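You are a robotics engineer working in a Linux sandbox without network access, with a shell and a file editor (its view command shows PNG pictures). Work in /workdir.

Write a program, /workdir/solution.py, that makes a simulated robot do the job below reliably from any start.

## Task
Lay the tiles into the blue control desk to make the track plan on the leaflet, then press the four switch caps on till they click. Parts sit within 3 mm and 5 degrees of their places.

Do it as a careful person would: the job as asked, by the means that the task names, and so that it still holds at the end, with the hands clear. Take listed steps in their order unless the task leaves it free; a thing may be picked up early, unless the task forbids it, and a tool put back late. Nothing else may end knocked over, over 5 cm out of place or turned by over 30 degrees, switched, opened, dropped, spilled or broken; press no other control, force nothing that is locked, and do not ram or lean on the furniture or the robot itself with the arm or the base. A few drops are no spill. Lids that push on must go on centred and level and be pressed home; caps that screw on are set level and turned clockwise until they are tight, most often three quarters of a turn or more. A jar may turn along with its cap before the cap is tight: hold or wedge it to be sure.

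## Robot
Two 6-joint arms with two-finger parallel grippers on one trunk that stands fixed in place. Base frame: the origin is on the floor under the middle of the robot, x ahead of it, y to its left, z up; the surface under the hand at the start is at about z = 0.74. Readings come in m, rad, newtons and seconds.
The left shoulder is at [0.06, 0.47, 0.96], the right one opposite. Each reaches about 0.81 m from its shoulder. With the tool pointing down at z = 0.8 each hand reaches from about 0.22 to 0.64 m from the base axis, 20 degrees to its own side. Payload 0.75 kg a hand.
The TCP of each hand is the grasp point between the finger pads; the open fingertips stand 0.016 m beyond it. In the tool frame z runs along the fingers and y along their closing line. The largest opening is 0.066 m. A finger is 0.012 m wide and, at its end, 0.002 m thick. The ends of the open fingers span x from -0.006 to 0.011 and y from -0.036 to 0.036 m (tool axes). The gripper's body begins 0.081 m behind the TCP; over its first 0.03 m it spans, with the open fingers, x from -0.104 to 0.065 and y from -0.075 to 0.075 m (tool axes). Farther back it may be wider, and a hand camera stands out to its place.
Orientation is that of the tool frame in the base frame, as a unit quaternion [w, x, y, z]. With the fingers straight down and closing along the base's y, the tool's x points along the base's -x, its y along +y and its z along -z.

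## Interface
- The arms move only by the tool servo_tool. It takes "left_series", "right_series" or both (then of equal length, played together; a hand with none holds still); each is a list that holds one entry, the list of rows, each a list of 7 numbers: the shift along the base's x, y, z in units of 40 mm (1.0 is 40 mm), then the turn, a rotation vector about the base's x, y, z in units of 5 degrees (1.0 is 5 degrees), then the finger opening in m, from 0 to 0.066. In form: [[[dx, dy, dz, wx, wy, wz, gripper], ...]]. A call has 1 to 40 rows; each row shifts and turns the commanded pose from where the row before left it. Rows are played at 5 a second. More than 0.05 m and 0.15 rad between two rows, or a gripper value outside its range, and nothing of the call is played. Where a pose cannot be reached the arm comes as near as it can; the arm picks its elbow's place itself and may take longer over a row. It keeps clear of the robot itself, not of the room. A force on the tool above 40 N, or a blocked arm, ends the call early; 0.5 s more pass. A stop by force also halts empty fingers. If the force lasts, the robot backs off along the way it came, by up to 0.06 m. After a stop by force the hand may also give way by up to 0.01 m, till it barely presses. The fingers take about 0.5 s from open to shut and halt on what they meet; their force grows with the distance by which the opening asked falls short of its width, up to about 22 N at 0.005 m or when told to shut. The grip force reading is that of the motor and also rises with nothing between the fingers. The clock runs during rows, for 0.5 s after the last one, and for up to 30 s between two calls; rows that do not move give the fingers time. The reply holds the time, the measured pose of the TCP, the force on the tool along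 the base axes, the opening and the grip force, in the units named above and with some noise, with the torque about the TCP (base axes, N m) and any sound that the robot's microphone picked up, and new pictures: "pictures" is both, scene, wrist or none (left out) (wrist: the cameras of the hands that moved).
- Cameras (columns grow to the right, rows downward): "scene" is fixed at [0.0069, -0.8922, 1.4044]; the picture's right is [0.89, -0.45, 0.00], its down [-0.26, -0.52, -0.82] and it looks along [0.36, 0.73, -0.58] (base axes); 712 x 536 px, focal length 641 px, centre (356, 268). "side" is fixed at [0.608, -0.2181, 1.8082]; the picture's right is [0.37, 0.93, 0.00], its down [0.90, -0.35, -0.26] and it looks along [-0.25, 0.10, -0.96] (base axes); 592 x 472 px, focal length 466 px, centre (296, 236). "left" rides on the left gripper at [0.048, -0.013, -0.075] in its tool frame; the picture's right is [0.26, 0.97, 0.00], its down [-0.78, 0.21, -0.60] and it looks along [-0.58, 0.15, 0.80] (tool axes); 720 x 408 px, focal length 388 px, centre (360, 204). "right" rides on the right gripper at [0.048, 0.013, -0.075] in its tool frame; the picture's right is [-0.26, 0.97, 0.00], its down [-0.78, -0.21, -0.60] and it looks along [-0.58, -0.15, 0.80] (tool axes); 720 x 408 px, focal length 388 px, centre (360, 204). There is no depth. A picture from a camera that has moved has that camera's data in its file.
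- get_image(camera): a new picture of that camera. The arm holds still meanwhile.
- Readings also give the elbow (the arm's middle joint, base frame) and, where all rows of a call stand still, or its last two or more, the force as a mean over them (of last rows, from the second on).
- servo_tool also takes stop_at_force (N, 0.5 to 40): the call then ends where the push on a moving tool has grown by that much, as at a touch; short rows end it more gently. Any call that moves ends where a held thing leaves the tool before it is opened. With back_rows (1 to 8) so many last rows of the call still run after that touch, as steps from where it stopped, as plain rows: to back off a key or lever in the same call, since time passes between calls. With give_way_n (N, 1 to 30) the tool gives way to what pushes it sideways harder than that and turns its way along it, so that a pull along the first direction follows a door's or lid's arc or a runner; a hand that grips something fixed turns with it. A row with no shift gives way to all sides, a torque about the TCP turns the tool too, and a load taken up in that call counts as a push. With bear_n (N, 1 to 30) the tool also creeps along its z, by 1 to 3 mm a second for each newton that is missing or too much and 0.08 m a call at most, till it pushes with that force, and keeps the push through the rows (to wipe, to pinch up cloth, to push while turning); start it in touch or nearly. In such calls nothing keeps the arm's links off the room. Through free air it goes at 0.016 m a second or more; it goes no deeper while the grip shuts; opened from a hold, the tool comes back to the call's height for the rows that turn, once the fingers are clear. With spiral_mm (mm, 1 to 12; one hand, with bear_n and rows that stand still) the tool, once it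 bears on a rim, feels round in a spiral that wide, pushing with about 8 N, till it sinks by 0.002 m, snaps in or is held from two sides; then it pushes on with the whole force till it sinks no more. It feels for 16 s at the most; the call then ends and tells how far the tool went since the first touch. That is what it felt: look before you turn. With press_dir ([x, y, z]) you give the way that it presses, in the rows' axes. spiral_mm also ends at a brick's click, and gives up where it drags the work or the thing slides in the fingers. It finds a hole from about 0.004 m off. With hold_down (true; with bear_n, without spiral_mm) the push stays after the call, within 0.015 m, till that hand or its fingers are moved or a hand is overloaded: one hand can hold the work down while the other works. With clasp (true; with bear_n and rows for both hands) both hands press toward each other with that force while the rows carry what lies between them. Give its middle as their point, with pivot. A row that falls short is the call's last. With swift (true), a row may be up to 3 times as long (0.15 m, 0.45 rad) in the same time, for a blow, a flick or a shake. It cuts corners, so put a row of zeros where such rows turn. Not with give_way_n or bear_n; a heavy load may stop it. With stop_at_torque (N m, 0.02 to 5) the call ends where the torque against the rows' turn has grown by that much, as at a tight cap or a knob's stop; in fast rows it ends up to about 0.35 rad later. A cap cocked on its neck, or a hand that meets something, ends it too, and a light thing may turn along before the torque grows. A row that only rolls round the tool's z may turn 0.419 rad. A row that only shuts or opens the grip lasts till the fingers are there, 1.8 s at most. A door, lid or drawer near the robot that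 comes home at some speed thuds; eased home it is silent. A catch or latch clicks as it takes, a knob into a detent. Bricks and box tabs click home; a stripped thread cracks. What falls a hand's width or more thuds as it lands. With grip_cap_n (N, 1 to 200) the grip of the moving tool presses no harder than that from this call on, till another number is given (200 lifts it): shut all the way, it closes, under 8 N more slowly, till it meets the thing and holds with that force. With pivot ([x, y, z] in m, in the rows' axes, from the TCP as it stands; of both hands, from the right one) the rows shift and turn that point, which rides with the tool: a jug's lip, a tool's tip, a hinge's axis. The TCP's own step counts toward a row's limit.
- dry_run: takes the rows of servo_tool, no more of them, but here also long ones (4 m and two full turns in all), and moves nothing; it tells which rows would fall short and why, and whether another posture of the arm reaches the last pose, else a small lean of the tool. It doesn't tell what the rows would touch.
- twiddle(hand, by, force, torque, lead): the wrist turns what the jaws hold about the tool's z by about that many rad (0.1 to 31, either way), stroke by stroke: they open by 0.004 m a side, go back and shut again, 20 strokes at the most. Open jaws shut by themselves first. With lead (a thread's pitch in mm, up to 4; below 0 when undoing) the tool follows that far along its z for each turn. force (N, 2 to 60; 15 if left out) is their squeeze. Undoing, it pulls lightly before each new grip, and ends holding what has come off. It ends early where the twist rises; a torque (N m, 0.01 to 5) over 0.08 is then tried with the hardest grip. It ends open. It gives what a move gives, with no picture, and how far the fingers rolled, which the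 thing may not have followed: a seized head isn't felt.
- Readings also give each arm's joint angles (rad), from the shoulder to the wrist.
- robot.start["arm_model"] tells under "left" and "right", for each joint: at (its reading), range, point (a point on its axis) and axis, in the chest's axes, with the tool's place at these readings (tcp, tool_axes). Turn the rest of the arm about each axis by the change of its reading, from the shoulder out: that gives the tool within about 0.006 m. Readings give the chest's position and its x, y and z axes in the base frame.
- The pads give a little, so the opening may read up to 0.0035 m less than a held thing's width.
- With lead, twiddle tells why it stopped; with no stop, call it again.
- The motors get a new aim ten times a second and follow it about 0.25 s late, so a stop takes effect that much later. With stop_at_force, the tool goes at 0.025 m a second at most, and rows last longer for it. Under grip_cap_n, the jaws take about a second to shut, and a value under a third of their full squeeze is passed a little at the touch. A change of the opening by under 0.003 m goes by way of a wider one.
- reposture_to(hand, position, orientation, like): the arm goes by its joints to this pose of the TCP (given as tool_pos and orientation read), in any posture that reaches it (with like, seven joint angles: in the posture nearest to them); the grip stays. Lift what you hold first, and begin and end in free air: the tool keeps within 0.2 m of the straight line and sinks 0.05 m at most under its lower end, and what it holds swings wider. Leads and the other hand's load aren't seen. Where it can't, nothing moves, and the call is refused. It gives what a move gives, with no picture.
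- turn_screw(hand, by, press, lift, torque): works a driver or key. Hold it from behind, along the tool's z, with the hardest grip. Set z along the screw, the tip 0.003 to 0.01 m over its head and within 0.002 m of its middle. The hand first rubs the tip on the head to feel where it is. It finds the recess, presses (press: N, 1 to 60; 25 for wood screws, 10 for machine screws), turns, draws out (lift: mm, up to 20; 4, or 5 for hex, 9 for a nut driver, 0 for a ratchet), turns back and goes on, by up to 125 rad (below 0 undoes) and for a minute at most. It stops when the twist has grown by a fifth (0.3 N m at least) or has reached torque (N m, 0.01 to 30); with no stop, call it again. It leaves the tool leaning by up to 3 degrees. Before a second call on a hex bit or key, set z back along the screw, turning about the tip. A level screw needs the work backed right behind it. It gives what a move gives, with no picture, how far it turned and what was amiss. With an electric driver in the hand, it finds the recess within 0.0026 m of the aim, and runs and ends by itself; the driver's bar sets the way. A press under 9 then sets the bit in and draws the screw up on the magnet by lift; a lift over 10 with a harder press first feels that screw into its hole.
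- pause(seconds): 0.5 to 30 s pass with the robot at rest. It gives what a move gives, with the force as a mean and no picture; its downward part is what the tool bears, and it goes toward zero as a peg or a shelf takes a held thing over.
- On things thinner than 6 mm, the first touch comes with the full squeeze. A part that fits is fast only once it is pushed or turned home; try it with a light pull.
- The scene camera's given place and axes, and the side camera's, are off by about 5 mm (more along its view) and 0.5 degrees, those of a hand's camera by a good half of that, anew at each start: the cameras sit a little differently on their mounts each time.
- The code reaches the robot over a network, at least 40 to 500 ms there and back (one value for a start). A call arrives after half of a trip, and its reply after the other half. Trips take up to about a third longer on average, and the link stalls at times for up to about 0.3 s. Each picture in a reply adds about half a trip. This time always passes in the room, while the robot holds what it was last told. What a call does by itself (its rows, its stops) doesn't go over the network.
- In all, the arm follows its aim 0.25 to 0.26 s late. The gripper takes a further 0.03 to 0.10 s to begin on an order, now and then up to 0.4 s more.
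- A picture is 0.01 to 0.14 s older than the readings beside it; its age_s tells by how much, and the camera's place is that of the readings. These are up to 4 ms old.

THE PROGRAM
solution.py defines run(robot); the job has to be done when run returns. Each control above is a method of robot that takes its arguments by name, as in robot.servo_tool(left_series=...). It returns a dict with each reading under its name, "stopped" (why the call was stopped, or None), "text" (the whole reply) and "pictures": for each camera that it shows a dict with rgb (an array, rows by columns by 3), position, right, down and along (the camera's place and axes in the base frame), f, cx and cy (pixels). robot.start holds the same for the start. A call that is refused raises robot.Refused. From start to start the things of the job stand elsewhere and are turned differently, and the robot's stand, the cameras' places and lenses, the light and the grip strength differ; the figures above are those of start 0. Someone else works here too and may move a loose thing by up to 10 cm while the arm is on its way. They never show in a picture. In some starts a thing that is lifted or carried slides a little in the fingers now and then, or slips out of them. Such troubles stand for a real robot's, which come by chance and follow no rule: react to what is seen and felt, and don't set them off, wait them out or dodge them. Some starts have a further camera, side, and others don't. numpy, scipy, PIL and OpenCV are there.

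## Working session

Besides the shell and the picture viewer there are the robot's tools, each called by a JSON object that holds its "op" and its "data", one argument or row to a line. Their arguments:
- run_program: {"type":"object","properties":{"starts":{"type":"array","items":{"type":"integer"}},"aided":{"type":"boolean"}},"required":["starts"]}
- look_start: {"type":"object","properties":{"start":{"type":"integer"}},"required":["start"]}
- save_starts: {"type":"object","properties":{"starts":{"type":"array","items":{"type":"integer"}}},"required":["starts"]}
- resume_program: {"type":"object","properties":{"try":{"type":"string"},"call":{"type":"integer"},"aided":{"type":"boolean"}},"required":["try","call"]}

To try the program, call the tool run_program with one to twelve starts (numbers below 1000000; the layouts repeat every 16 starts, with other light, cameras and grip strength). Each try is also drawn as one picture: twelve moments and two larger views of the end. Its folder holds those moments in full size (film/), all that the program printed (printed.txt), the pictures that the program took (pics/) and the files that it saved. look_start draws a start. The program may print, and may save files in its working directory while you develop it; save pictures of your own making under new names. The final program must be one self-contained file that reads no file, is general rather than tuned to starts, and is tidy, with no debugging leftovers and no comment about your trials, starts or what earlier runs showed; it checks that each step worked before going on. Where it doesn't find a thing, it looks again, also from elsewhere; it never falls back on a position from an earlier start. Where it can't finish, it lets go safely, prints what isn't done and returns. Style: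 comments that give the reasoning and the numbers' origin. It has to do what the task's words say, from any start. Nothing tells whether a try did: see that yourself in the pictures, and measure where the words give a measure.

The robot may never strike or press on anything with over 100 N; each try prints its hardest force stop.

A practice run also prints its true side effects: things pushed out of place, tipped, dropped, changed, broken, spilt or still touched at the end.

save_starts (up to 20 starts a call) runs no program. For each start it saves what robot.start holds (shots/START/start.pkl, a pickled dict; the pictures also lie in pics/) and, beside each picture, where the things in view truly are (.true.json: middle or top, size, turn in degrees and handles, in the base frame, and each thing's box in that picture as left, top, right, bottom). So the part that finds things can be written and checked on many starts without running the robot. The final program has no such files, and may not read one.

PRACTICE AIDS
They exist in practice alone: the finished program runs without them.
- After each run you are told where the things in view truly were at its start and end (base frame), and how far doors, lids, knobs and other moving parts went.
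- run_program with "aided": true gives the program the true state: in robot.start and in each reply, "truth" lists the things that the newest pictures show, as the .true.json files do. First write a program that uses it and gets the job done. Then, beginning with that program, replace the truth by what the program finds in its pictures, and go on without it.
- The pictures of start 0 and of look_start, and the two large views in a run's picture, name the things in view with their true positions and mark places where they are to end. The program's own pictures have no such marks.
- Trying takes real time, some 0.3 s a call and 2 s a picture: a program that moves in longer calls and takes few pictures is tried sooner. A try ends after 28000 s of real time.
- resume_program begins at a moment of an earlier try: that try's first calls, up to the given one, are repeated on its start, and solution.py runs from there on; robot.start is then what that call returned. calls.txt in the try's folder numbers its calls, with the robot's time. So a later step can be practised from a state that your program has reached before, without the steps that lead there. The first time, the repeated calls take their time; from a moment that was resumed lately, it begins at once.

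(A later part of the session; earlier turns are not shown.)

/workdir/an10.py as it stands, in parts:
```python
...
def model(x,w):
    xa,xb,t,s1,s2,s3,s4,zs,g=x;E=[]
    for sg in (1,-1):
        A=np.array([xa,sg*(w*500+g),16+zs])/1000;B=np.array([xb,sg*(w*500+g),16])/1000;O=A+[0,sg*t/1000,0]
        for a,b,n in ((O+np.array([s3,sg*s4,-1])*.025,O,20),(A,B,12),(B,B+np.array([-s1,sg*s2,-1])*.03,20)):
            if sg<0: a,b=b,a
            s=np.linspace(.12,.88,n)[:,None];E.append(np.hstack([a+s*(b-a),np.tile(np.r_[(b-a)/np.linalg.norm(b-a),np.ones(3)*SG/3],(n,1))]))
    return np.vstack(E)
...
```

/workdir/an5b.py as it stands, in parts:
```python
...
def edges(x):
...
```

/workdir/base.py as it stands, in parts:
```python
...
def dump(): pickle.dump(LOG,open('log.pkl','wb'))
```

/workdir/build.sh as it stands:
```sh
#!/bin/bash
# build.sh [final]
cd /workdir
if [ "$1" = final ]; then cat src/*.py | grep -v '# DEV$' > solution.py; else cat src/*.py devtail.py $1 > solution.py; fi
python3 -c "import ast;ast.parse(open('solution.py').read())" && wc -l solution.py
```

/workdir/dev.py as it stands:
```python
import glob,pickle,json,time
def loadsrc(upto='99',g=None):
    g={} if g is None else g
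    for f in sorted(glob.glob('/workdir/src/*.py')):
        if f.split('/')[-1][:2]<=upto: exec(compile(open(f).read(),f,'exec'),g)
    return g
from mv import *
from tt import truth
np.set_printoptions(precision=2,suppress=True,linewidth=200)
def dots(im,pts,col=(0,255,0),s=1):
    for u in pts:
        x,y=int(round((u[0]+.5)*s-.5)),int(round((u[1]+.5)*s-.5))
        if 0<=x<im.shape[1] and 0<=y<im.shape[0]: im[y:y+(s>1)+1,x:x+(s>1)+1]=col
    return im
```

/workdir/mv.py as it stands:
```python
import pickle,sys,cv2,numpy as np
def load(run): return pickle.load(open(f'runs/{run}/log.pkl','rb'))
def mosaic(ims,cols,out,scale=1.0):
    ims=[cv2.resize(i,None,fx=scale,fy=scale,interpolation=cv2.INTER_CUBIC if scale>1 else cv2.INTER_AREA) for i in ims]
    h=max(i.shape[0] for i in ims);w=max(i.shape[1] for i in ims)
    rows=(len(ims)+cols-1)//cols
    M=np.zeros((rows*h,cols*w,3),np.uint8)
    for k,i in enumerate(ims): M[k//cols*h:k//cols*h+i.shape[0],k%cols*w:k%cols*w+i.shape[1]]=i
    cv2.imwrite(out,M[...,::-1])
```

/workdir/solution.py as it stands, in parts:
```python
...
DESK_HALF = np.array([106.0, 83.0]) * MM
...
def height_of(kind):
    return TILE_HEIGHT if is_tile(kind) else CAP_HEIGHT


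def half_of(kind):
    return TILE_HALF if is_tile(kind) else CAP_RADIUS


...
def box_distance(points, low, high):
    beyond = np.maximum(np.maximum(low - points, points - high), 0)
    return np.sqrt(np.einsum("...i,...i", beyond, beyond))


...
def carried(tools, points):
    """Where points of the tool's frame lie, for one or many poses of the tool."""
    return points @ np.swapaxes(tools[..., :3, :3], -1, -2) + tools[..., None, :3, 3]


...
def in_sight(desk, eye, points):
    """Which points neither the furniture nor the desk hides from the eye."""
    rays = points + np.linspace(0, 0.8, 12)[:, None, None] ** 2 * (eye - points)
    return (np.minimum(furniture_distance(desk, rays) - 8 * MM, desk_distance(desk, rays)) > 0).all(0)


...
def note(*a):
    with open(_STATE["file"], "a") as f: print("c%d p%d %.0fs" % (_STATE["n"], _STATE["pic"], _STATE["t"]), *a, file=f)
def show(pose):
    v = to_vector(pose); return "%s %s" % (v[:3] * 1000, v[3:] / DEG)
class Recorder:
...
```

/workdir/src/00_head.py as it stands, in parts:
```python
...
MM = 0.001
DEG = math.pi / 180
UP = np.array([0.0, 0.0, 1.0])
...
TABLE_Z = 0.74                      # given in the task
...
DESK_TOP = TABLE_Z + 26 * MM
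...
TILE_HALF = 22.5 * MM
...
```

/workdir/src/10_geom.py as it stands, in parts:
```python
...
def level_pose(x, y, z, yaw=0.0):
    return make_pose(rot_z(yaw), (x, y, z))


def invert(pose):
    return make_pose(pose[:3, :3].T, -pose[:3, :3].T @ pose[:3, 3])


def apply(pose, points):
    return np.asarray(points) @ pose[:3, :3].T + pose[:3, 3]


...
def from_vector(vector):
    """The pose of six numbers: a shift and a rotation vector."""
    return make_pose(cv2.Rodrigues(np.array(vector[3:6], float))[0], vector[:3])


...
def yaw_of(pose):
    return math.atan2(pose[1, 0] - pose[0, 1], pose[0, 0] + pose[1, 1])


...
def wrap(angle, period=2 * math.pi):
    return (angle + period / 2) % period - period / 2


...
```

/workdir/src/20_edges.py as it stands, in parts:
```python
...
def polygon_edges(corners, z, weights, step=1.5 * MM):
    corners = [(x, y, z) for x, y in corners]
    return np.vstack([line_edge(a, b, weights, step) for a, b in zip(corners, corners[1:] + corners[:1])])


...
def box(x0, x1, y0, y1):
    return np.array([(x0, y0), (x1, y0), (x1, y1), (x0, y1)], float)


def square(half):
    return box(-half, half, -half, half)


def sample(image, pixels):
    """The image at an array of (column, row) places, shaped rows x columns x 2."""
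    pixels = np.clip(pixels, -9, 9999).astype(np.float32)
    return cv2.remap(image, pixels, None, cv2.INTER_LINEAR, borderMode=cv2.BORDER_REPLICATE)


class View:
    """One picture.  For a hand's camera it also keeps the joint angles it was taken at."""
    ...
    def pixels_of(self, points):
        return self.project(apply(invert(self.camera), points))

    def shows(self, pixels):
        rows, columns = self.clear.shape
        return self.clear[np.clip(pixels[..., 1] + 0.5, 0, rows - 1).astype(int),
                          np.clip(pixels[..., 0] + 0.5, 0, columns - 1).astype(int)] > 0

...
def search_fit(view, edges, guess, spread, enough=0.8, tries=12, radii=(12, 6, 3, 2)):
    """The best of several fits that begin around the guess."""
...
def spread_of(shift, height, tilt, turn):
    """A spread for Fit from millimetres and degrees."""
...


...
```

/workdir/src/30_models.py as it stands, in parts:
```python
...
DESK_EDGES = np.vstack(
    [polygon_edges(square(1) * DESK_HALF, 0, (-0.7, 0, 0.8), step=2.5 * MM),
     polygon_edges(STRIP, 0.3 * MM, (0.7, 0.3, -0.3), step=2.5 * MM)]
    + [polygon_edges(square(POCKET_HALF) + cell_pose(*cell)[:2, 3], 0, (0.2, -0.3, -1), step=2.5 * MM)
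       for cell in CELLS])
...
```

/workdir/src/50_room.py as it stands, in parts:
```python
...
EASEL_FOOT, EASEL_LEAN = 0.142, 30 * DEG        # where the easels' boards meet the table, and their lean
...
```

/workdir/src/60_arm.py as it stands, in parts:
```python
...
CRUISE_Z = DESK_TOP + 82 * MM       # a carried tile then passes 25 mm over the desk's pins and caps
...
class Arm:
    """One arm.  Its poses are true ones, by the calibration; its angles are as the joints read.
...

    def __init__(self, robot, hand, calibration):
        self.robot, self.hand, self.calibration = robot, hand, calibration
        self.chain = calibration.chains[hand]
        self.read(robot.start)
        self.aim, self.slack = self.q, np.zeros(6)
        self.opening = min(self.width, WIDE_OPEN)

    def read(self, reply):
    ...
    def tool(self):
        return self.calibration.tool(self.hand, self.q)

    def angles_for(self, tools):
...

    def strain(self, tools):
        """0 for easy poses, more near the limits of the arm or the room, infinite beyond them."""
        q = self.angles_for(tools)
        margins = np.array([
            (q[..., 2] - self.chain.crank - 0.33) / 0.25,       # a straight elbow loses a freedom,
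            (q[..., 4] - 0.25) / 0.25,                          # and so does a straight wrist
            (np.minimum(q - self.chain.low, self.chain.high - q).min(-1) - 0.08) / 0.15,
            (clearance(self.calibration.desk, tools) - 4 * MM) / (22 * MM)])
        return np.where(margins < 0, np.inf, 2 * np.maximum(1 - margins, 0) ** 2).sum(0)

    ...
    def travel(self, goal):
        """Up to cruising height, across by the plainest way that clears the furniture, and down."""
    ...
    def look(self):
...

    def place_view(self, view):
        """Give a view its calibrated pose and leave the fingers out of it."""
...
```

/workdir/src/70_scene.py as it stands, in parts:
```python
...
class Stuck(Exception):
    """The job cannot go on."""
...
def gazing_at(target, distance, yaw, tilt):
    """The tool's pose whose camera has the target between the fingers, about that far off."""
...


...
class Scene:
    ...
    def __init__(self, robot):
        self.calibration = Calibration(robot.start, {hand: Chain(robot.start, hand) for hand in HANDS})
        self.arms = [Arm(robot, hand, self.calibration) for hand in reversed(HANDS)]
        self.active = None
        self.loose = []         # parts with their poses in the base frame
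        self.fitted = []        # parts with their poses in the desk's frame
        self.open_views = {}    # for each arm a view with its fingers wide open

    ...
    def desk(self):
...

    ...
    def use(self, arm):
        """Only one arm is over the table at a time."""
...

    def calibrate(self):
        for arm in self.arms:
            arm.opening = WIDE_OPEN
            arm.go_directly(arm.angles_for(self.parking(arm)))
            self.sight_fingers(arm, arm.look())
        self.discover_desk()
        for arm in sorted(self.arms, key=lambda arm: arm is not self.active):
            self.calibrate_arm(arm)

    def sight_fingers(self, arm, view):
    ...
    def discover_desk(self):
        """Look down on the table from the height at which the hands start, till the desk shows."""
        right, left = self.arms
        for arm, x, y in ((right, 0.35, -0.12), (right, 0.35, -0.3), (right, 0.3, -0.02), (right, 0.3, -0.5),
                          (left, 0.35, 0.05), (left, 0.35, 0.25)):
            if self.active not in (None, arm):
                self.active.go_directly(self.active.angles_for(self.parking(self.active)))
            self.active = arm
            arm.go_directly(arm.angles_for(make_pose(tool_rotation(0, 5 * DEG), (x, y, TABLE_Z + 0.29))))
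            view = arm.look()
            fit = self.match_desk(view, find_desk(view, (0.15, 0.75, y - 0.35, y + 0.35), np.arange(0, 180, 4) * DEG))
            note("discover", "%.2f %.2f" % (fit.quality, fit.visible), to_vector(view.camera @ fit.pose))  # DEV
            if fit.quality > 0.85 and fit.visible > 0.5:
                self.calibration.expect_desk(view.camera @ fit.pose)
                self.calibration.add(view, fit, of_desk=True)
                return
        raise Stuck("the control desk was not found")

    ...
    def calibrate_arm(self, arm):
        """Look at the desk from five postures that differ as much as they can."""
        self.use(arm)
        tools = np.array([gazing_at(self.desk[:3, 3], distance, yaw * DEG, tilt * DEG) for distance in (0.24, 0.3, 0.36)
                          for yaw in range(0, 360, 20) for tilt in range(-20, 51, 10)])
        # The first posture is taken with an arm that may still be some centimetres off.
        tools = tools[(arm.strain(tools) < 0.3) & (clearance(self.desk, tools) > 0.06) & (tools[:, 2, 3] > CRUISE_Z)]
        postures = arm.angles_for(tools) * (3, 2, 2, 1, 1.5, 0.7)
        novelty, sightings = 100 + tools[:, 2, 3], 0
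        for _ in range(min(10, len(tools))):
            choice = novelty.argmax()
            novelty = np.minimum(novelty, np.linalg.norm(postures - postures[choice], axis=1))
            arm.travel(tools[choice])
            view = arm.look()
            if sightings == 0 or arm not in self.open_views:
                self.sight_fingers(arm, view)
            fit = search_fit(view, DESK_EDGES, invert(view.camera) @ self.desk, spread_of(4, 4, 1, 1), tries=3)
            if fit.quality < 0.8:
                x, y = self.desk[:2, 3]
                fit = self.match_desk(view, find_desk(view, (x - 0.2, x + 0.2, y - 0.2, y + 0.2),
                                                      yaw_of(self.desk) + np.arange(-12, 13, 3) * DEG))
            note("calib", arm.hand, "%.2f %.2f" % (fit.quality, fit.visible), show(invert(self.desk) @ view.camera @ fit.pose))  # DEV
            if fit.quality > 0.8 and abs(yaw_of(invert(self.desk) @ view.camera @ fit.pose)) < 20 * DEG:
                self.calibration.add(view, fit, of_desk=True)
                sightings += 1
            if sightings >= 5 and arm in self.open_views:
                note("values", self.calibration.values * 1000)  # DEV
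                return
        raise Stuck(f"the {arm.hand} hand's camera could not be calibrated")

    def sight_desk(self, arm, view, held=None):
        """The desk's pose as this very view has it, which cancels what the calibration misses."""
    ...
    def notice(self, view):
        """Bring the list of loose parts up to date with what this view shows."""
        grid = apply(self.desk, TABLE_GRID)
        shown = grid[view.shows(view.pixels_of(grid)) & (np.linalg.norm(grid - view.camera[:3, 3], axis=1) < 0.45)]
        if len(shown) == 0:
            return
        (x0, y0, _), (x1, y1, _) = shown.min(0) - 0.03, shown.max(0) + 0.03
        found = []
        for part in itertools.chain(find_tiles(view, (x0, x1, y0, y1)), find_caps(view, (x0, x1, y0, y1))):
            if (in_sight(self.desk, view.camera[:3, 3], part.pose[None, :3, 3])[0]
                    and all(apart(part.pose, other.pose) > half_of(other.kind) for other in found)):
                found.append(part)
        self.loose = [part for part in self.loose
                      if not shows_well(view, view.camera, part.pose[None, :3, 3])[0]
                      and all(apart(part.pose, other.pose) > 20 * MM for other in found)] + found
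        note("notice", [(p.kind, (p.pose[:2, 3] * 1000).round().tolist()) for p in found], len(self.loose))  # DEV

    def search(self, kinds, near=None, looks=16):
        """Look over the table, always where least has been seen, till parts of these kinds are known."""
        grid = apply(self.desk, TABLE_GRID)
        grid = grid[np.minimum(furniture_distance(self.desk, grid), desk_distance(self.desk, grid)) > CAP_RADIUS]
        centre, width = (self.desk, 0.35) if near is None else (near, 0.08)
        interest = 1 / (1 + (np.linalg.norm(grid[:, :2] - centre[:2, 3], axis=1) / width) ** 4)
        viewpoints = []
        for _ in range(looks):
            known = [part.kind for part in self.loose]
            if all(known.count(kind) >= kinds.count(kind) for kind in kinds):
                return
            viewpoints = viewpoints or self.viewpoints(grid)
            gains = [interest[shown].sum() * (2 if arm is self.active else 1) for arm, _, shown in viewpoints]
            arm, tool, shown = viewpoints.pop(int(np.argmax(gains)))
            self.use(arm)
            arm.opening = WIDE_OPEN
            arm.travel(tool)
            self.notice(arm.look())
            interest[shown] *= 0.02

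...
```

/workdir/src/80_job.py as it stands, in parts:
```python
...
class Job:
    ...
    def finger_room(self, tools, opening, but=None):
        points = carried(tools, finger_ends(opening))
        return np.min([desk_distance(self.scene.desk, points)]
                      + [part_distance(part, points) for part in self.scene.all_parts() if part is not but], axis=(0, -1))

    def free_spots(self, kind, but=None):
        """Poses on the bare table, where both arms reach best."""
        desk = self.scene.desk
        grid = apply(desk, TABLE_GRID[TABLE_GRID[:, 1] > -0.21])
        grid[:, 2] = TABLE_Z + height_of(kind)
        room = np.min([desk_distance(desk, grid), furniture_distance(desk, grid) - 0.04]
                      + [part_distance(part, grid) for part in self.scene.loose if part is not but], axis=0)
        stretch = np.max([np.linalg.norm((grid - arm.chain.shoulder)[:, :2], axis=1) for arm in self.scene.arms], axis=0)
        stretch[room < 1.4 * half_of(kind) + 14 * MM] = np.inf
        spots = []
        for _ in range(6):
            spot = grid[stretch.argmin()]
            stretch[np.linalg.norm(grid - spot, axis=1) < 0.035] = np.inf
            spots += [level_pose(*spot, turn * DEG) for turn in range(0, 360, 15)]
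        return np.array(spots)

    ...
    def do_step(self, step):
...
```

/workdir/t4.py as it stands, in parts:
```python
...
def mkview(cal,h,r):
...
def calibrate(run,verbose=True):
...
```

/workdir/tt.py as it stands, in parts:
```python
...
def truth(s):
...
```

View /workdir/v/a.png

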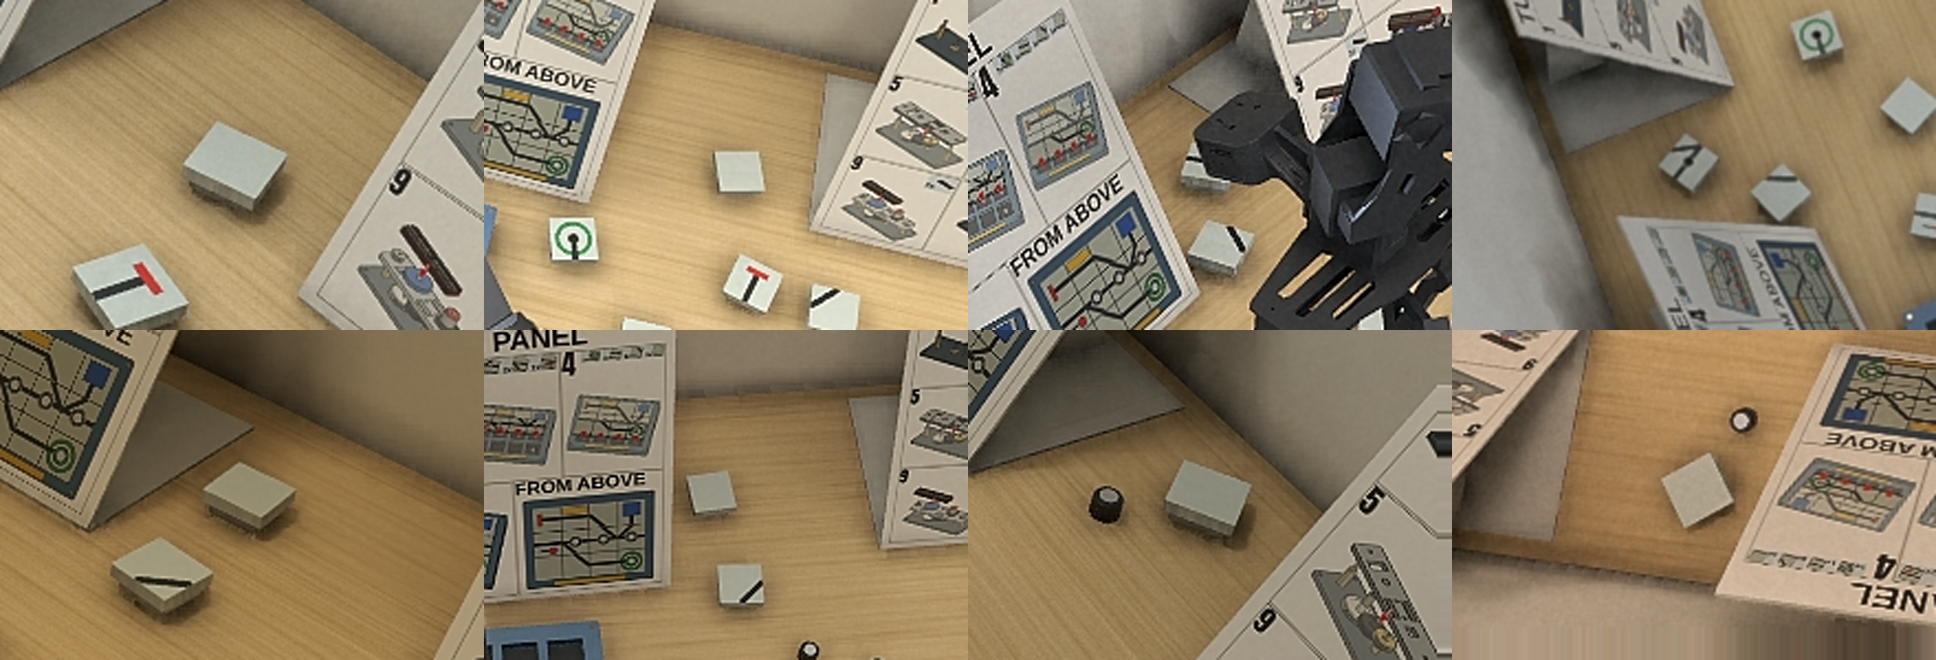

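```bash
cd /workdir && cat > t13.py <<'E'
from dev import *
loadsrc('50',globals())
OUT=polygon_edges(square(TILE_HALF),0,(0,.4,.6),step=.004)
def moved(E,W): return np.c_[apply(W,E[:,:3]),E[:,3:6]@W[:3,:3].T,E[:,6:]]
DD=pickle.load(open('v/desks.pkl','rb'));DD[12][0,3]=.432
ims=[];out={}
for s in range(16):
    st=pickle.load(open(f'shots/{s}/start.pkl','rb'))
    E=np.vstack([moved(OUT,level_pose(*t['centre'][:2],.762,t['yaw']*DEG)) for t in truth(s) if 'tile' in t['name']])
    o=[]
    for c in ('scene','side'):
        v=View(st['pictures'][c]);E2=moved(E,invert(v.camera));f=search_fit(v,E2,np.eye(4),spread_of(5,8,.5,.5),radii=(8,6,4,2,2));v.camera=v.camera@invert(f.pose)
        g=search_fit(v,DESK_EDGES,invert(v.camera)@level_pose(*DD[s][:3,3],-90*DEG),spread_of(8,1,.2,.5),radii=(3,2,2),tries=40);D=v.camera@g.pose;o.append((g.quality,D,v))
        print(s,c,'%.2f %.2f'%(f.quality,g.quality),D[:3,3]*1000,'%.1f'%(yaw_of(D)/DEG),end=' | ')
    print();D=max(o,key=lambda a:a[0])[1];D=level_pose(*D[:2,3],.766,-90*DEG);out[s]=(D,[a[2].camera for a in o])
    v=o[0][2];x,y=np.meshgrid(np.arange(.15,.5,.001),np.arange(.4,.1,-.001))
    im=sample(v.rgb,v.pixels_of(apply(D,np.dstack([x,y,x*0-.026])))).astype(np.uint8)
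    im[(abs(wrap(x,.05))<.0005)&(abs(wrap(y,.05))<.005)|(abs(wrap(x,.05))<.005)&(abs(wrap(y,.05))<.0005)]=(255,0,0)
    ims.append(im)
pickle.dump(out,open('v/desks2.pkl','wb'))
mosaic(ims,4,'v/a.png',1.2)
E
python3 t13.py
```

```text
0 scene 0.89 0.95 [ 434.59 -155.67  766.83] -90.0 | 0 side 0.93 0.88 [ 435.22 -155.38  767.38] -90.0 | 
1 scene 0.73 0.95 [ 385.38 -105.42  765.64] -90.0 | 1 side 0.81 0.67 [ 385.32 -104.8   765.8 ] -90.0 | 
2 scene 0.91 0.96 [435.79 -53.64 769.43] -90.0 | 2 side 0.87 0.64 [434.64 -54.94 767.58] -90.0 | 
3 scene 0.74 0.64 [434.9   38.35 764.2 ] -90.0 | 3 side 0.88 0.92 [435.68  -6.72 765.66] -90.0 | 
4 scene 0.79 0.22 [384.72 -54.31 767.1 ] -90.0 | 4 side 0.87 0.93 [384.58 -54.11 766.69] -90.0 | 
5 scene 0.91 0.95 [ 484.2  -106.42  767.45] -90.0 | 5 side 0.88 0.29 [ 482.49 -105.6   770.81] -90.2 | 
6 scene 0.85 0.95 [485.57 -55.67 765.23] -90.0 | 6 side 0.87 0.42 [485.3  -55.32 764.87] -89.8 | 
7 scene 0.68 0.95 [434.96  -5.16 766.18] -90.0 | 7 side 0.92 0.96 [435.33  -5.06 767.56] -90.0 | 
8 scene 0.91 0.94 [ 484.33 -156.12  767.11] -90.1 | 8 side 0.89 0.47 [ 483.69 -154.91  769.26] -90.1 | 
9 scene 0.91 0.96 [ 384.81 -152.65  763.59] -90.0 | 9 side 0.85 0.43 [ 385.16 -155.05  765.22] -90.1 | 
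10 scene 0.91 0.94 [ 435.03 -105.1   766.28] -90.0 | 10 side 0.88 0.44 [ 435.15 -105.61  766.43] -90.1 | 
11 scene 0.89 0.95 [ 434.96 -105.36  766.66] -90.0 | 11 side 0.83 0.69 [ 435.1  -104.92  766.6 ] -90.0 | 
12 scene 0.90 0.54 [435.36  -4.61 766.84] -89.9 | 12 side 0.77 0.54 [436.01  -3.82 764.67] -89.9 | 
13 scene 0.92 0.95 [385.08 -54.48 765.74] -90.0 | 13 side 0.85 0.72 [384.9  -55.21 766.07] -90.0 | 
14 scene 0.92 0.95 [484.48 -56.29 767.3 ] -90.0 | 14 side 0.93 0.74 [484.44 -54.9  767.92] -90.0 | 
15 scene 0.78 0.72 [ 435.27 -105.13  766.2 ] -90.1 | 15 side 0.89 0.67 [ 434.89 -105.    766.84] -90.0 | 
```

View /workdir/v/a.png

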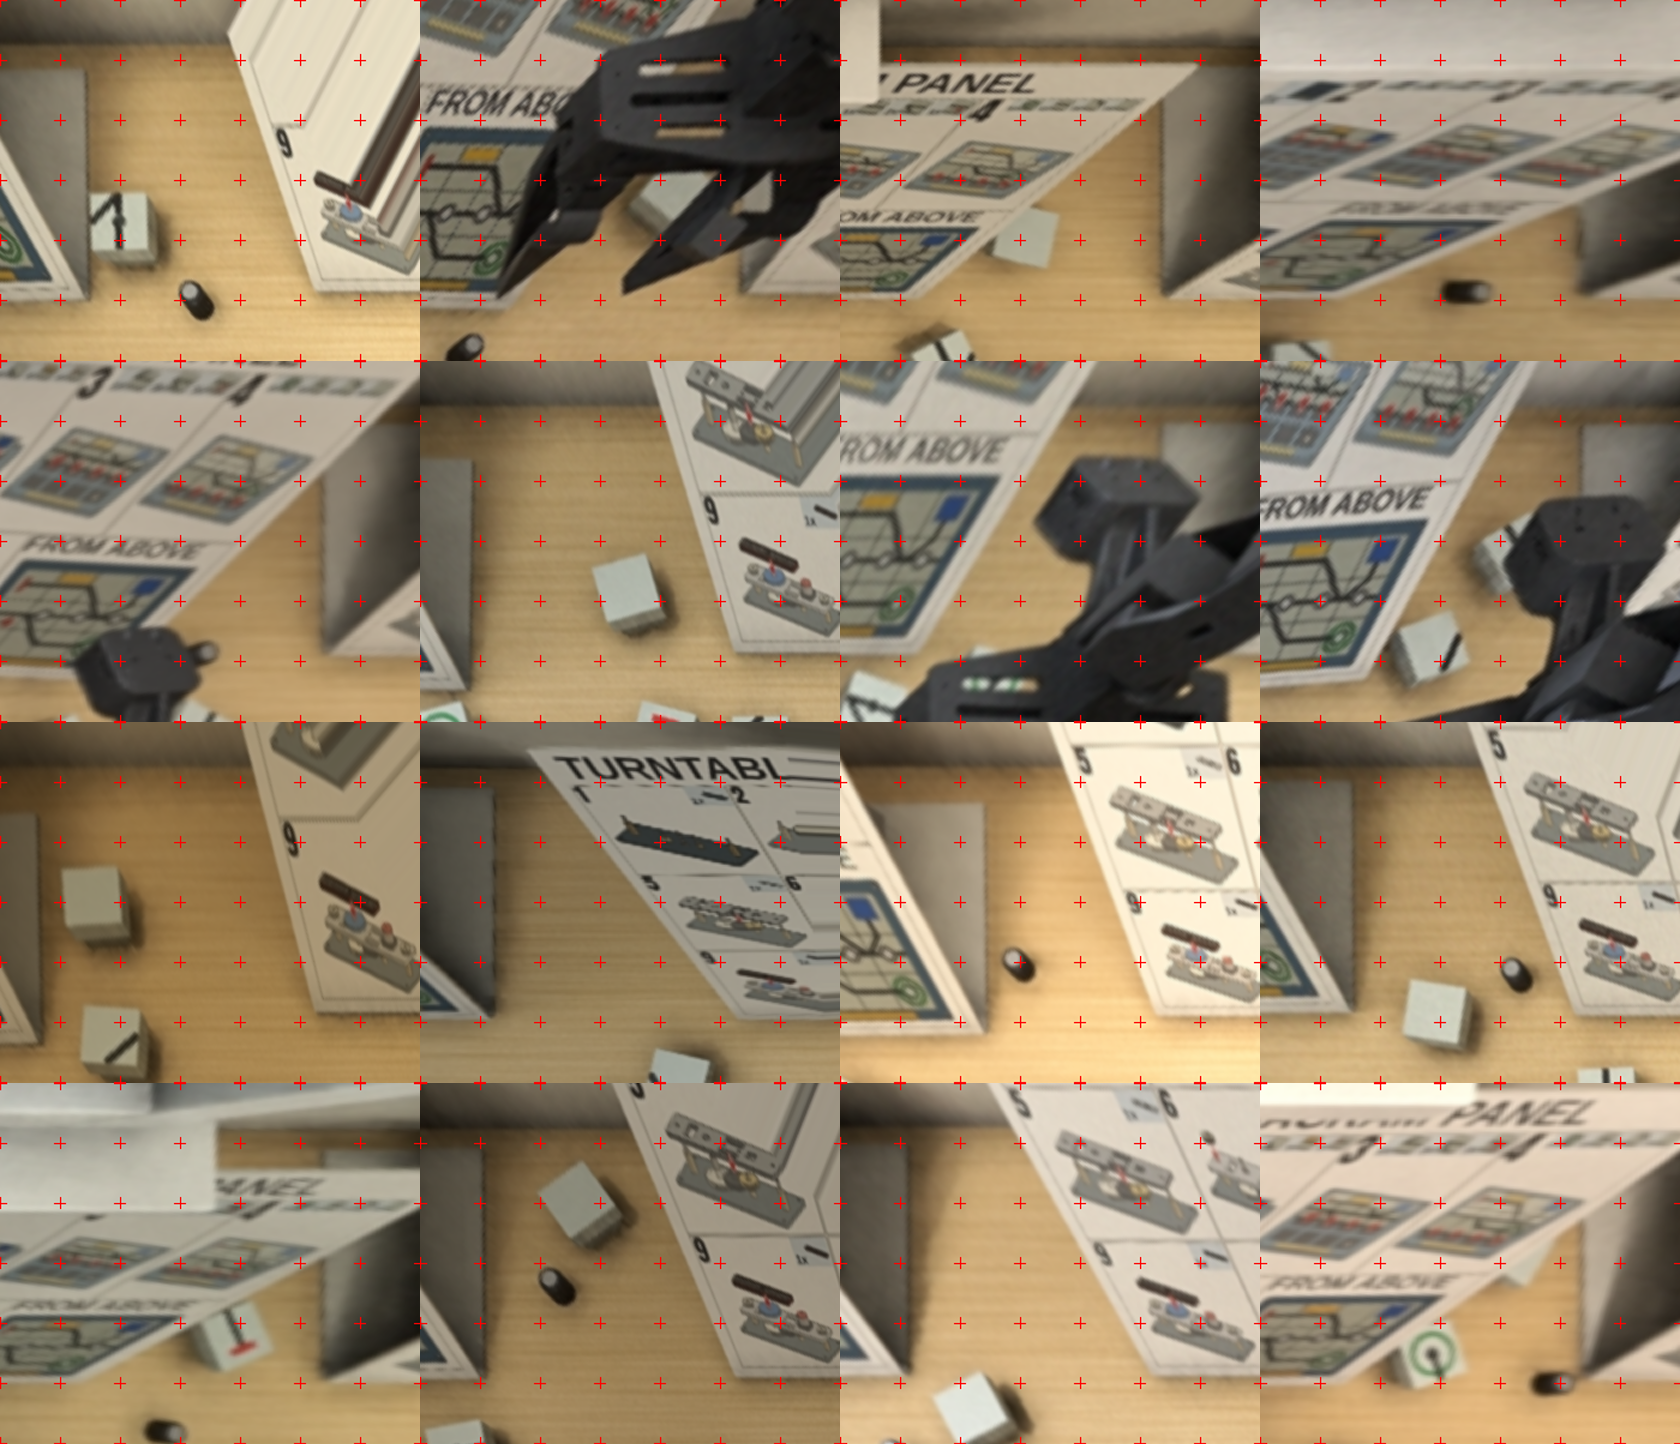

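```bash
cd /workdir
cat >> src/50_room.py <<'E'


def find_leaflet(views, desk):
    """The middle of the foot of the leaflet's easel, in the desk's frame: where paper borders on wood."""
    outline = polygon_edges(box(-LEAFLET[0] / 2, LEAFLET[0] / 2, 0, LEAFLET[1]), 0, (0, 0, 0), step=8 * MM)
    outline = outline[outline[:, 1] < LEAFLET[1] / 2]
    inward = np.cross(UP, outline[:, 3:6]) * 2 * MM
    board = from_vector([0, 0, TABLE_Z + 2 * MM - DESK_TOP, 90 * DEG - EASEL_LEAN, 0, 0])
    places = np.array([(x, y, 0) for x in np.arange(-60, 60, 1.5) for y in np.arange(100, 190, 1.5)]) * MM
    scores = 0
    for view in views:
        inside, outside = (view.pixels_of(apply(desk, places[:, None] + apply(board, outline[:, :3] + side)))
                           for side in (inward, -inward))
        contrast = (sample(view.rgb, inside) - sample(view.rgb, outside)) @ (-0.5, 0, 1)
        scores += (np.clip(contrast, 0, 30) * view.shows(inside) * view.shows(outside)).sum(1)
    return places[scores.argmax(), :2]
E
cat > t14.py <<'E'
from t4 import *
loadsrc('50',globals());LEAFLET=(.42,.297)
for s in (3,6,8,10,12,15):
    cal,P=calibrate(f'004_start{s}',0);V=[mkview(cal,h,e['r']) for h,e in P]
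    print(s,find_leaflet(V,cal.desk)*1000+[210,0],[tuple((find_leaflet([v],cal.desk)*1000+[210,0]).round().astype(int).tolist()) for v in V])
E
python3 t14.py
```

```text
3 [211.5 154. ] [(150, 115), (212, 156), (150, 100), (150, 100), (192, 178), (208, 156), (150, 100), (208, 154), (213, 154), (210, 154), (216, 156), (210, 154)]
6 [213.  155.5] [(182, 114), (212, 156), (150, 100), (150, 100), (206, 154), (210, 156), (150, 100), (150, 154), (196, 122), (213, 156), (267, 156), (216, 158)]
8 [187.5 125.5] [(186, 122), (188, 127), (150, 100), (150, 100), (189, 124), (238, 124), (150, 100), (154, 126), (190, 128), (189, 121), (189, 124), (201, 127)]
10 [268.5 137.5] [(152, 188), (268, 138), (268, 100), (150, 100), (268, 174), (268, 136), (150, 100), (154, 136), (266, 138), (150, 181), (252, 136), (268, 140)]
12 [211.5 154. ] [(210, 156), (213, 157), (150, 100), (150, 100), (268, 182), (212, 154), (262, 102), (208, 156), (213, 154), (210, 156), (266, 156), (213, 156)]
15 [213.  149.5] [(210, 145), (214, 151), (150, 100), (150, 100), (212, 151), (219, 150), (177, 100), (154, 151), (216, 150), (212, 145), (214, 150), (216, 151)]
```

```bash
cd /workdir && cat > t15.py <<'E'
from t4 import *
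loadsrc('50',globals())
ims=[]
for s,xy,idx in ((6,(.002,.155),(1,10)),(10,(.012,.138),(1,10,4,11))):
    cal,P=calibrate(f'004_start{s}',0);V=[mkview(cal,h,e['r']) for h,e in P]
    B=cal.desk@from_vector([*xy,-.024,60*DEG,0,0])
    x,y=np.meshgrid(np.arange(-.26,.26,.0006),np.arange(.31,-.02,-.0006))
    for i in idx:
        u=V[i].pixels_of(apply(B,np.dstack([x,y,x*0])));im=(sample(V[i].rgb,u)*V[i].shows(u)[...,None]).astype(np.uint8)
        im[(abs(wrap(x,.03))<.0003)&(abs(wrap(y,.03))<.003)|(abs(wrap(x,.03))<.003)&(abs(wrap(y,.03))<.0003)]=(255,0,0);ims.append(im)
mosaic(ims,2,'v/a.png')
E
python3 t15.py
```

```text
(no output)
```

View /workdir/v/a.png

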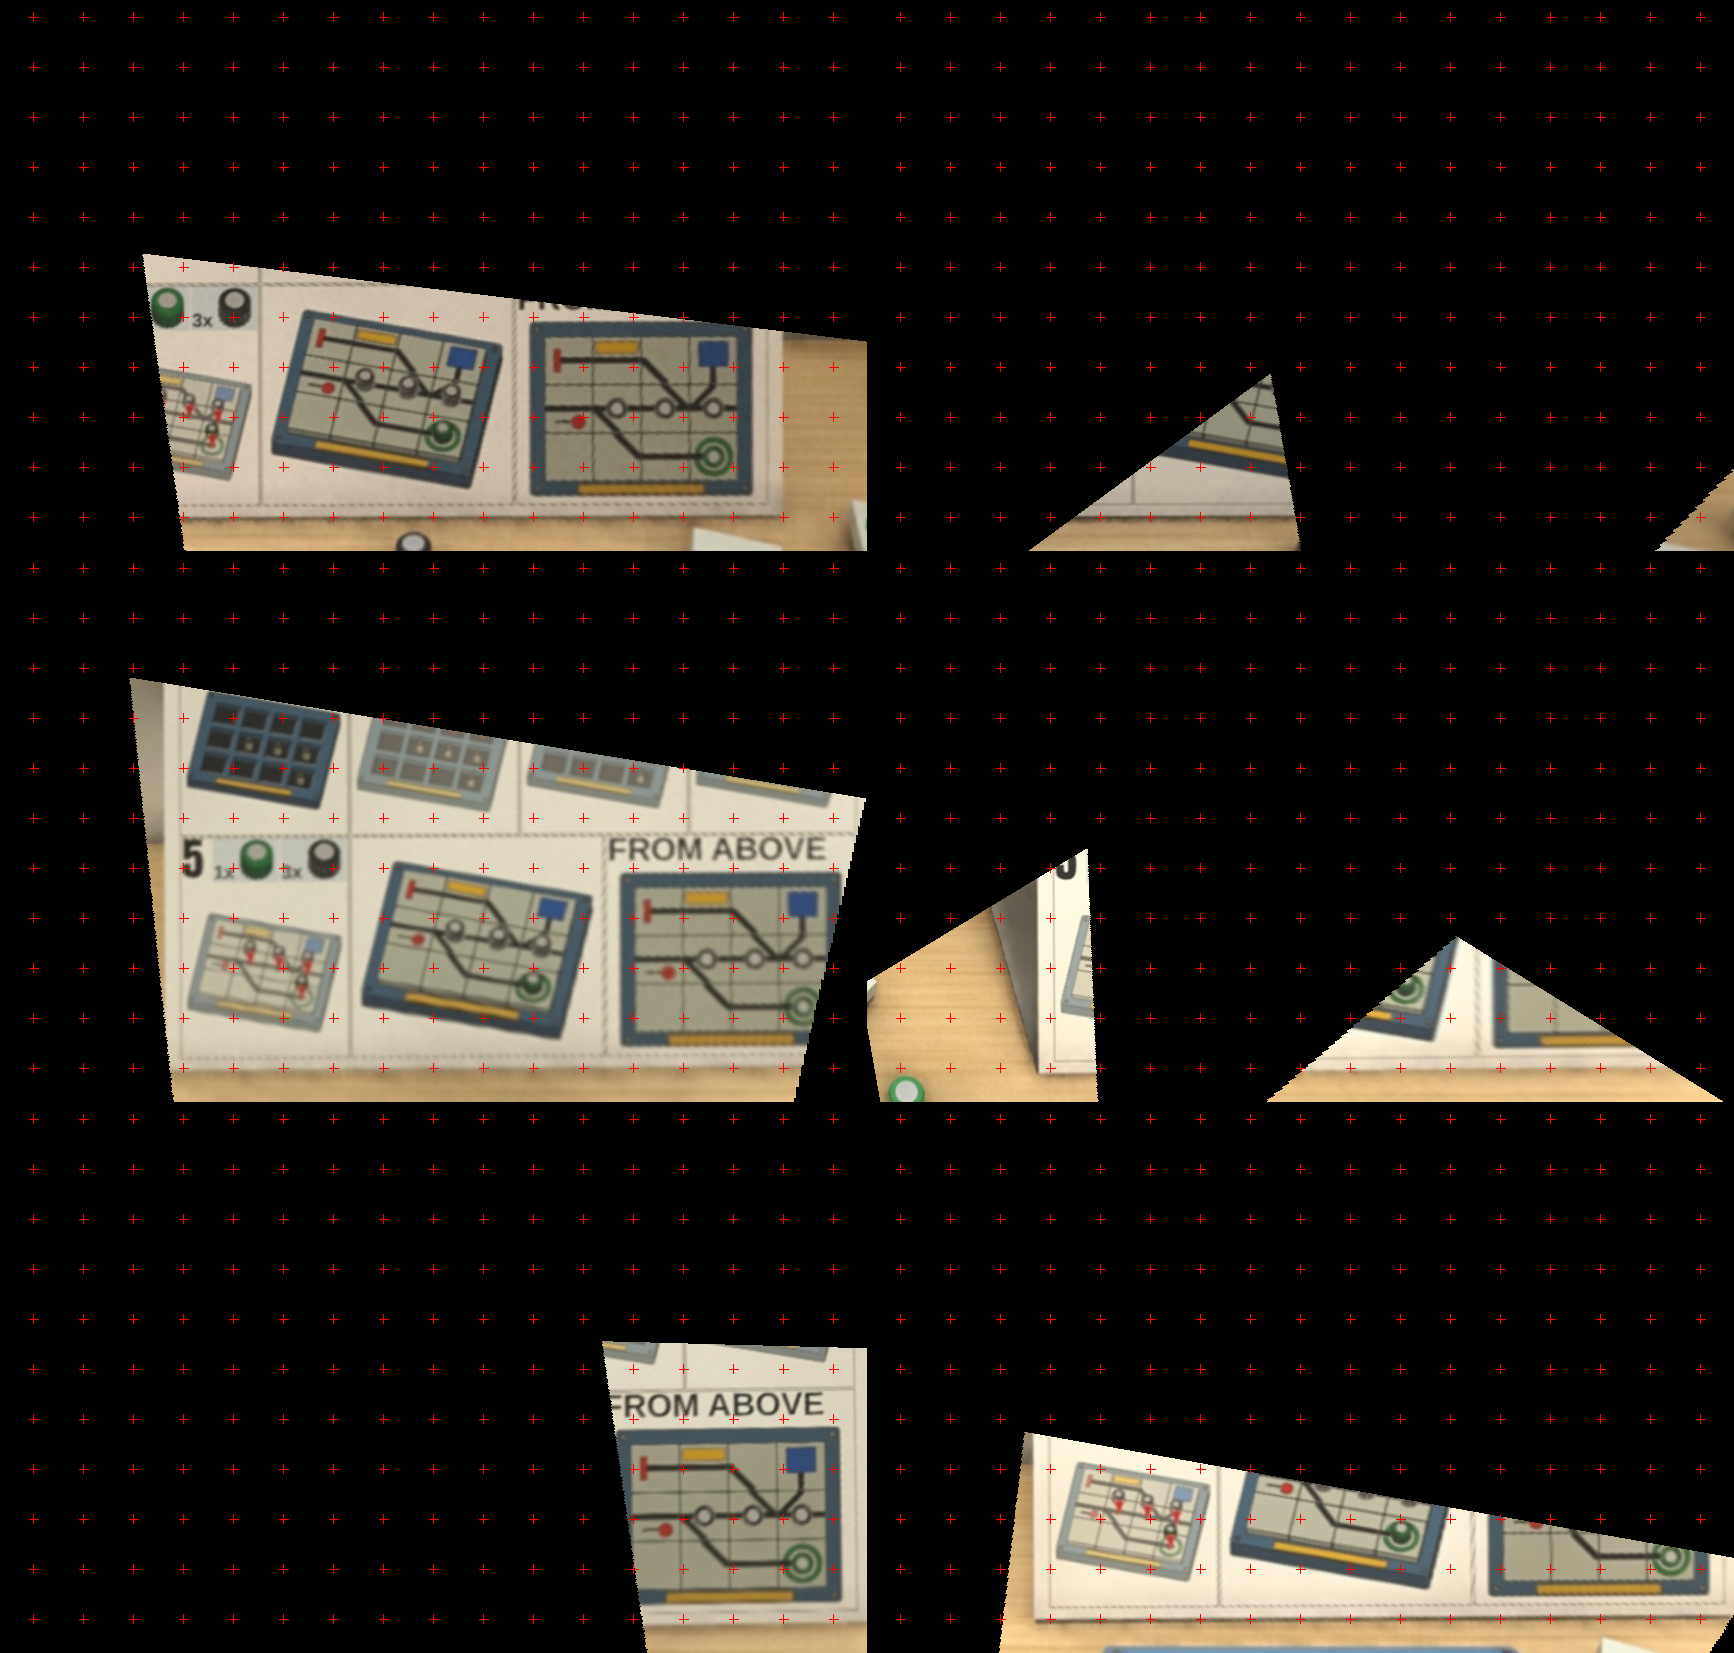

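```bash
cd /workdir && cat > src/50_room.py <<'E'


# ---------------------------------------------------------------- what the hands must keep clear of

FAR = 9.0
LEAFLET = (0.42, 0.297)         # an A3 sheet, which covers its easel
EASEL_LEAN = 30 * DEG
# What stands round the desk, in the desk's frame, triangulated from the two fixed cameras.
OTHER_EASEL = level_pose(0.625, 0.154, TABLE_Z - DESK_TOP)
FURNITURE = np.array([[(-FAR, 0.355, -FAR), (FAR, FAR, FAR)],           # the wall
                      [(-FAR, 0.273, 0.254), (-0.008, FAR, FAR)],       # the window and its sill
                      [(-FAR, -0.15, -FAR), (-0.40, 0.06, 0.035)],      # a pile of shirts
                      [(0.505, -0.09, -FAR), (FAR, 0.005, 0.035)]])     # a model turntable
PLATFORM = np.array([(-FAR, -FAR, -FAR), (0.165, FAR, 0.875)])          # under the arms; base frame

# Balls that enclose the hand: x, y, z in the tool's frame and the radius.
HAND_BALLS = np.array([(-100, 12, -115, 25), (-100, -12, -115, 25),     # the bracket on its back
                       (0, 48, -92, 36), (0, -48, -92, 36),             # the fingers' rail
                       (44, 0, -85, 28),                                # the camera
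                       (0, 0, -150, 40), (0, 0, -200, 45),              # motor and wrist
                       (2, 42, -48, 25), (2, -42, -48, 25),             # the knuckles
                       (3, 34, -10, 12), (3, -34, -10, 12)]) * MM


def box_distance(points, low, high):
    beyond = np.maximum(np.maximum(low - points, points - high), 0)
    return np.sqrt(np.einsum("...i,...i", beyond, beyond))


def part_distance(part, points):
    half = half_of(part.kind)
    return box_distance(apply(invert(part.pose), points), (-half, -half, -height_of(part.kind)), (half, half, 0))


def easel_distance(foot, width, points):
    """An easel is a wedge behind its board; its pose lies in the middle of the board's foot."""
    local = apply(invert(foot), points)
    return np.maximum(box_distance(local, (-width / 2, 0, -FAR), (width / 2, FAR, 0.27)),
                      local @ (0, -math.cos(EASEL_LEAN), math.sin(EASEL_LEAN)))


def carried(tools, points):
    """Where points of the tool's frame lie, for one or many poses of the tool."""
    return points @ np.swapaxes(tools[..., :3, :3], -1, -2) + tools[..., None, :3, 3]


class Room:
    def __init__(self, calibration):
        self.calibration = calibration
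        # The leaflet stands somewhere behind the desk: till it is seen, it is taken as wider and nearer.
        self.easel, self.easel_width = level_pose(0, 0.11, TABLE_Z - DESK_TOP), 0.7

    def furniture_distance(self, points):
        desk = self.calibration.desk
        local = apply(invert(desk), points)
        return np.min([easel_distance(desk @ self.easel, self.easel_width, points),
                       easel_distance(desk @ OTHER_EASEL, LEAFLET[0], points), box_distance(points, *PLATFORM)]
                      + [box_distance(local, *piece) for piece in FURNITURE], axis=0)

    def desk_distance(self, points):
        return box_distance(apply(invert(self.calibration.desk), points), np.r_[-DESK_HALF, -FAR], np.r_[DESK_HALF, 0])

    def clearance(self, tools):
        return (self.furniture_distance(carried(tools, HAND_BALLS[:, :3])) - HAND_BALLS[:, 3]).min(-1)

    def in_sight(self, eye, points):
        """Which points neither the furniture nor the desk hides from the eye."""
        rays = points + np.linspace(0, 0.8, 12)[:, None, None] ** 2 * (eye - points)
        return (np.minimum(self.furniture_distance(rays) - 5 * MM, self.desk_distance(rays)) > 0).all(0)

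    def find_leaflet(self, views):
        """Set the easel where paper borders on wood: first along its foot, then at its sides."""
        outline = polygon_edges(box(-LEAFLET[0] / 2, LEAFLET[0] / 2, 0, LEAFLET[1]), 0, (0, 0, 0), step=8 * MM)
        board = from_vector([0, 0, 2 * MM, 90 * DEG - EASEL_LEAN, 0, 0])

        def best(edges, poses):
            scores, inward = 0, np.cross(UP, edges[:, 3:6]) * 2 * MM
            sides = [carried(self.calibration.desk @ poses @ board, edges[:, :3] + way) for way in (inward, -inward)]
            for view in views:
                inside, outside = (view.pixels_of(side) for side in sides)
                contrast = (sample(view.rgb, inside) - sample(view.rgb, outside)) @ (-0.5, 0, 1)
                scores += (np.clip(contrast, 0, 30) * view.shows(inside) * view.shows(outside)).sum(1)
            return poses[scores.argmax()]

        foot = best(outline[outline[:, 1] == 0], np.array([
            level_pose(0, y * MM, TABLE_Z - DESK_TOP, yaw * DEG)
            for y in np.arange(95, 200, 1.5) for yaw in np.arange(-8, 8, 0.4)]))
        self.easel = best(outline[(outline[:, 1] > 0) & (outline[:, 1] < LEAFLET[1] / 2)],
                          np.array([foot @ level_pose(x * MM, 0, 0) for x in range(-130, 130)]))
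        self.easel_width = LEAFLET[0]
        note("leaflet", show(self.easel))  # DEV
E
python3 - <<'E'
import re
def sub(p,*pairs):
    p='/workdir/src/'+p;s=open(p).read()
    for a,b in pairs:
        assert a in s,(p,a);s=s.replace(a,b)
    open(p,'w').write(s)
sub('60_arm.py',('clearance(self.calibration.desk, tools)','self.room.clearance(tools)'),
 ('''hand, calibration):
        self.robot, self.hand, self.calibration = robot, hand, calibration''','''hand, calibration, room):
        self.robot, self.hand, self.calibration, self.room = robot, hand, calibration, room'''))
sub('70_scene.py',('        self.arms = [Arm(robot, hand, self.calibration)','        self.room = Room(self.calibration)\n        self.arms = [Arm(robot, hand, self.calibration, self.room)'),
 ('clearance(self.desk, ','self.room.clearance('),('in_sight(self.desk, ','self.room.in_sight('),('furniture_distance(self.desk, ','self.room.furniture_distance('),('desk_distance(self.desk, ','self.room.desk_distance('),
 ('''        for arm in sorted(self.arms, key=lambda arm: arm is not self.active):
            self.calibrate_arm(arm)
''','''        views = []
        for arm in sorted(self.arms, key=lambda arm: arm is not self.active):
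            self.use(arm)
            views += self.calibrate_arm(arm)
            side = -np.sign(arm.chain.shoulder[1])
            tools = self.gazes(arm, apply(self.desk, (side * LEAFLET[0] / 2, 0.17, 0)))
            if len(tools):
                arm.travel(tools[abs(arm.angles_for(tools)[:, [3, 5]]).sum(1).argmin()])
                views.append(arm.look())
        for view in views:
            next(arm for arm in self.arms if arm.hand == view.hand).place_view(view)
        self.room.find_leaflet(views)
        for view in views:
            self.notice(view)

    def gazes(self, arm, target):
        """Poses for looking at a target that are safe for an arm which is some centimetres off."""
        tools = np.array([gazing_at(target, distance, yaw * DEG, tilt * DEG) for distance in (0.24, 0.3, 0.36)
                          for yaw in range(0, 360, 20) for tilt in range(-20, 51, 10)])
        return tools[(arm.strain(tools) < 0.3) & (self.room.clearance(tools) > 0.04) & (tools[:, 2, 3] > CRUISE_Z)]
'''),
 ('''        self.use(arm)
        tools = np.array([gazing_at(self.desk[:3, 3], distance, yaw * DEG, tilt * DEG) for distance in (0.24, 0.3, 0.36)
                          for yaw in range(0, 360, 20) for tilt in range(-20, 51, 10)])
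        # The first posture is taken with an arm that may still be some centimetres off.
        tools = tools[(arm.strain(tools) < 0.3) & (self.room.clearance(tools) > 0.06) & (tools[:, 2, 3] > CRUISE_Z)]
''','''        tools, views = self.gazes(arm, self.desk[:3, 3]), []
'''),
 ('''            view = arm.look()
            if sightings == 0''','''            view = arm.look()
            views.append(view)
            if sightings == 0'''),
 ('''# DEV
                return
        raise Stuck(f"the {arm.hand} hand''','''# DEV
                return views
        raise Stuck(f"the {arm.hand} hand'''))
sub('80_job.py',('desk_distance(self.scene.desk, ','self.scene.room.desk_distance('),('desk_distance(desk, ','self.scene.room.desk_distance('),('furniture_distance(desk, ','self.scene.room.furniture_distance('))
open('/workdir/ed.py','w').write('''def sub(p,*pairs):
    p='/workdir/src/'+p;s=open(p).read()
    for a,b in pairs:
        assert a in s,(p,a);s=s.replace(a,b)
    open(p,'w').write(s)
''')
E
cat > x1.py <<'E'

def run(robot):
    robot = Recorder(robot)
    job = Job(robot)
    job.scene.calibrate()
    job.scene.search([step.kind for step in job.steps])
    for i in (0, 2, 4, 5, 12):
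        job.do_step(job.steps[i])
E
./build.sh x1.py; python3 -m pyflakes solution.py 2>&1 | head
```

```text
1410 solution.py
python3.13: No module named pyflakes
```

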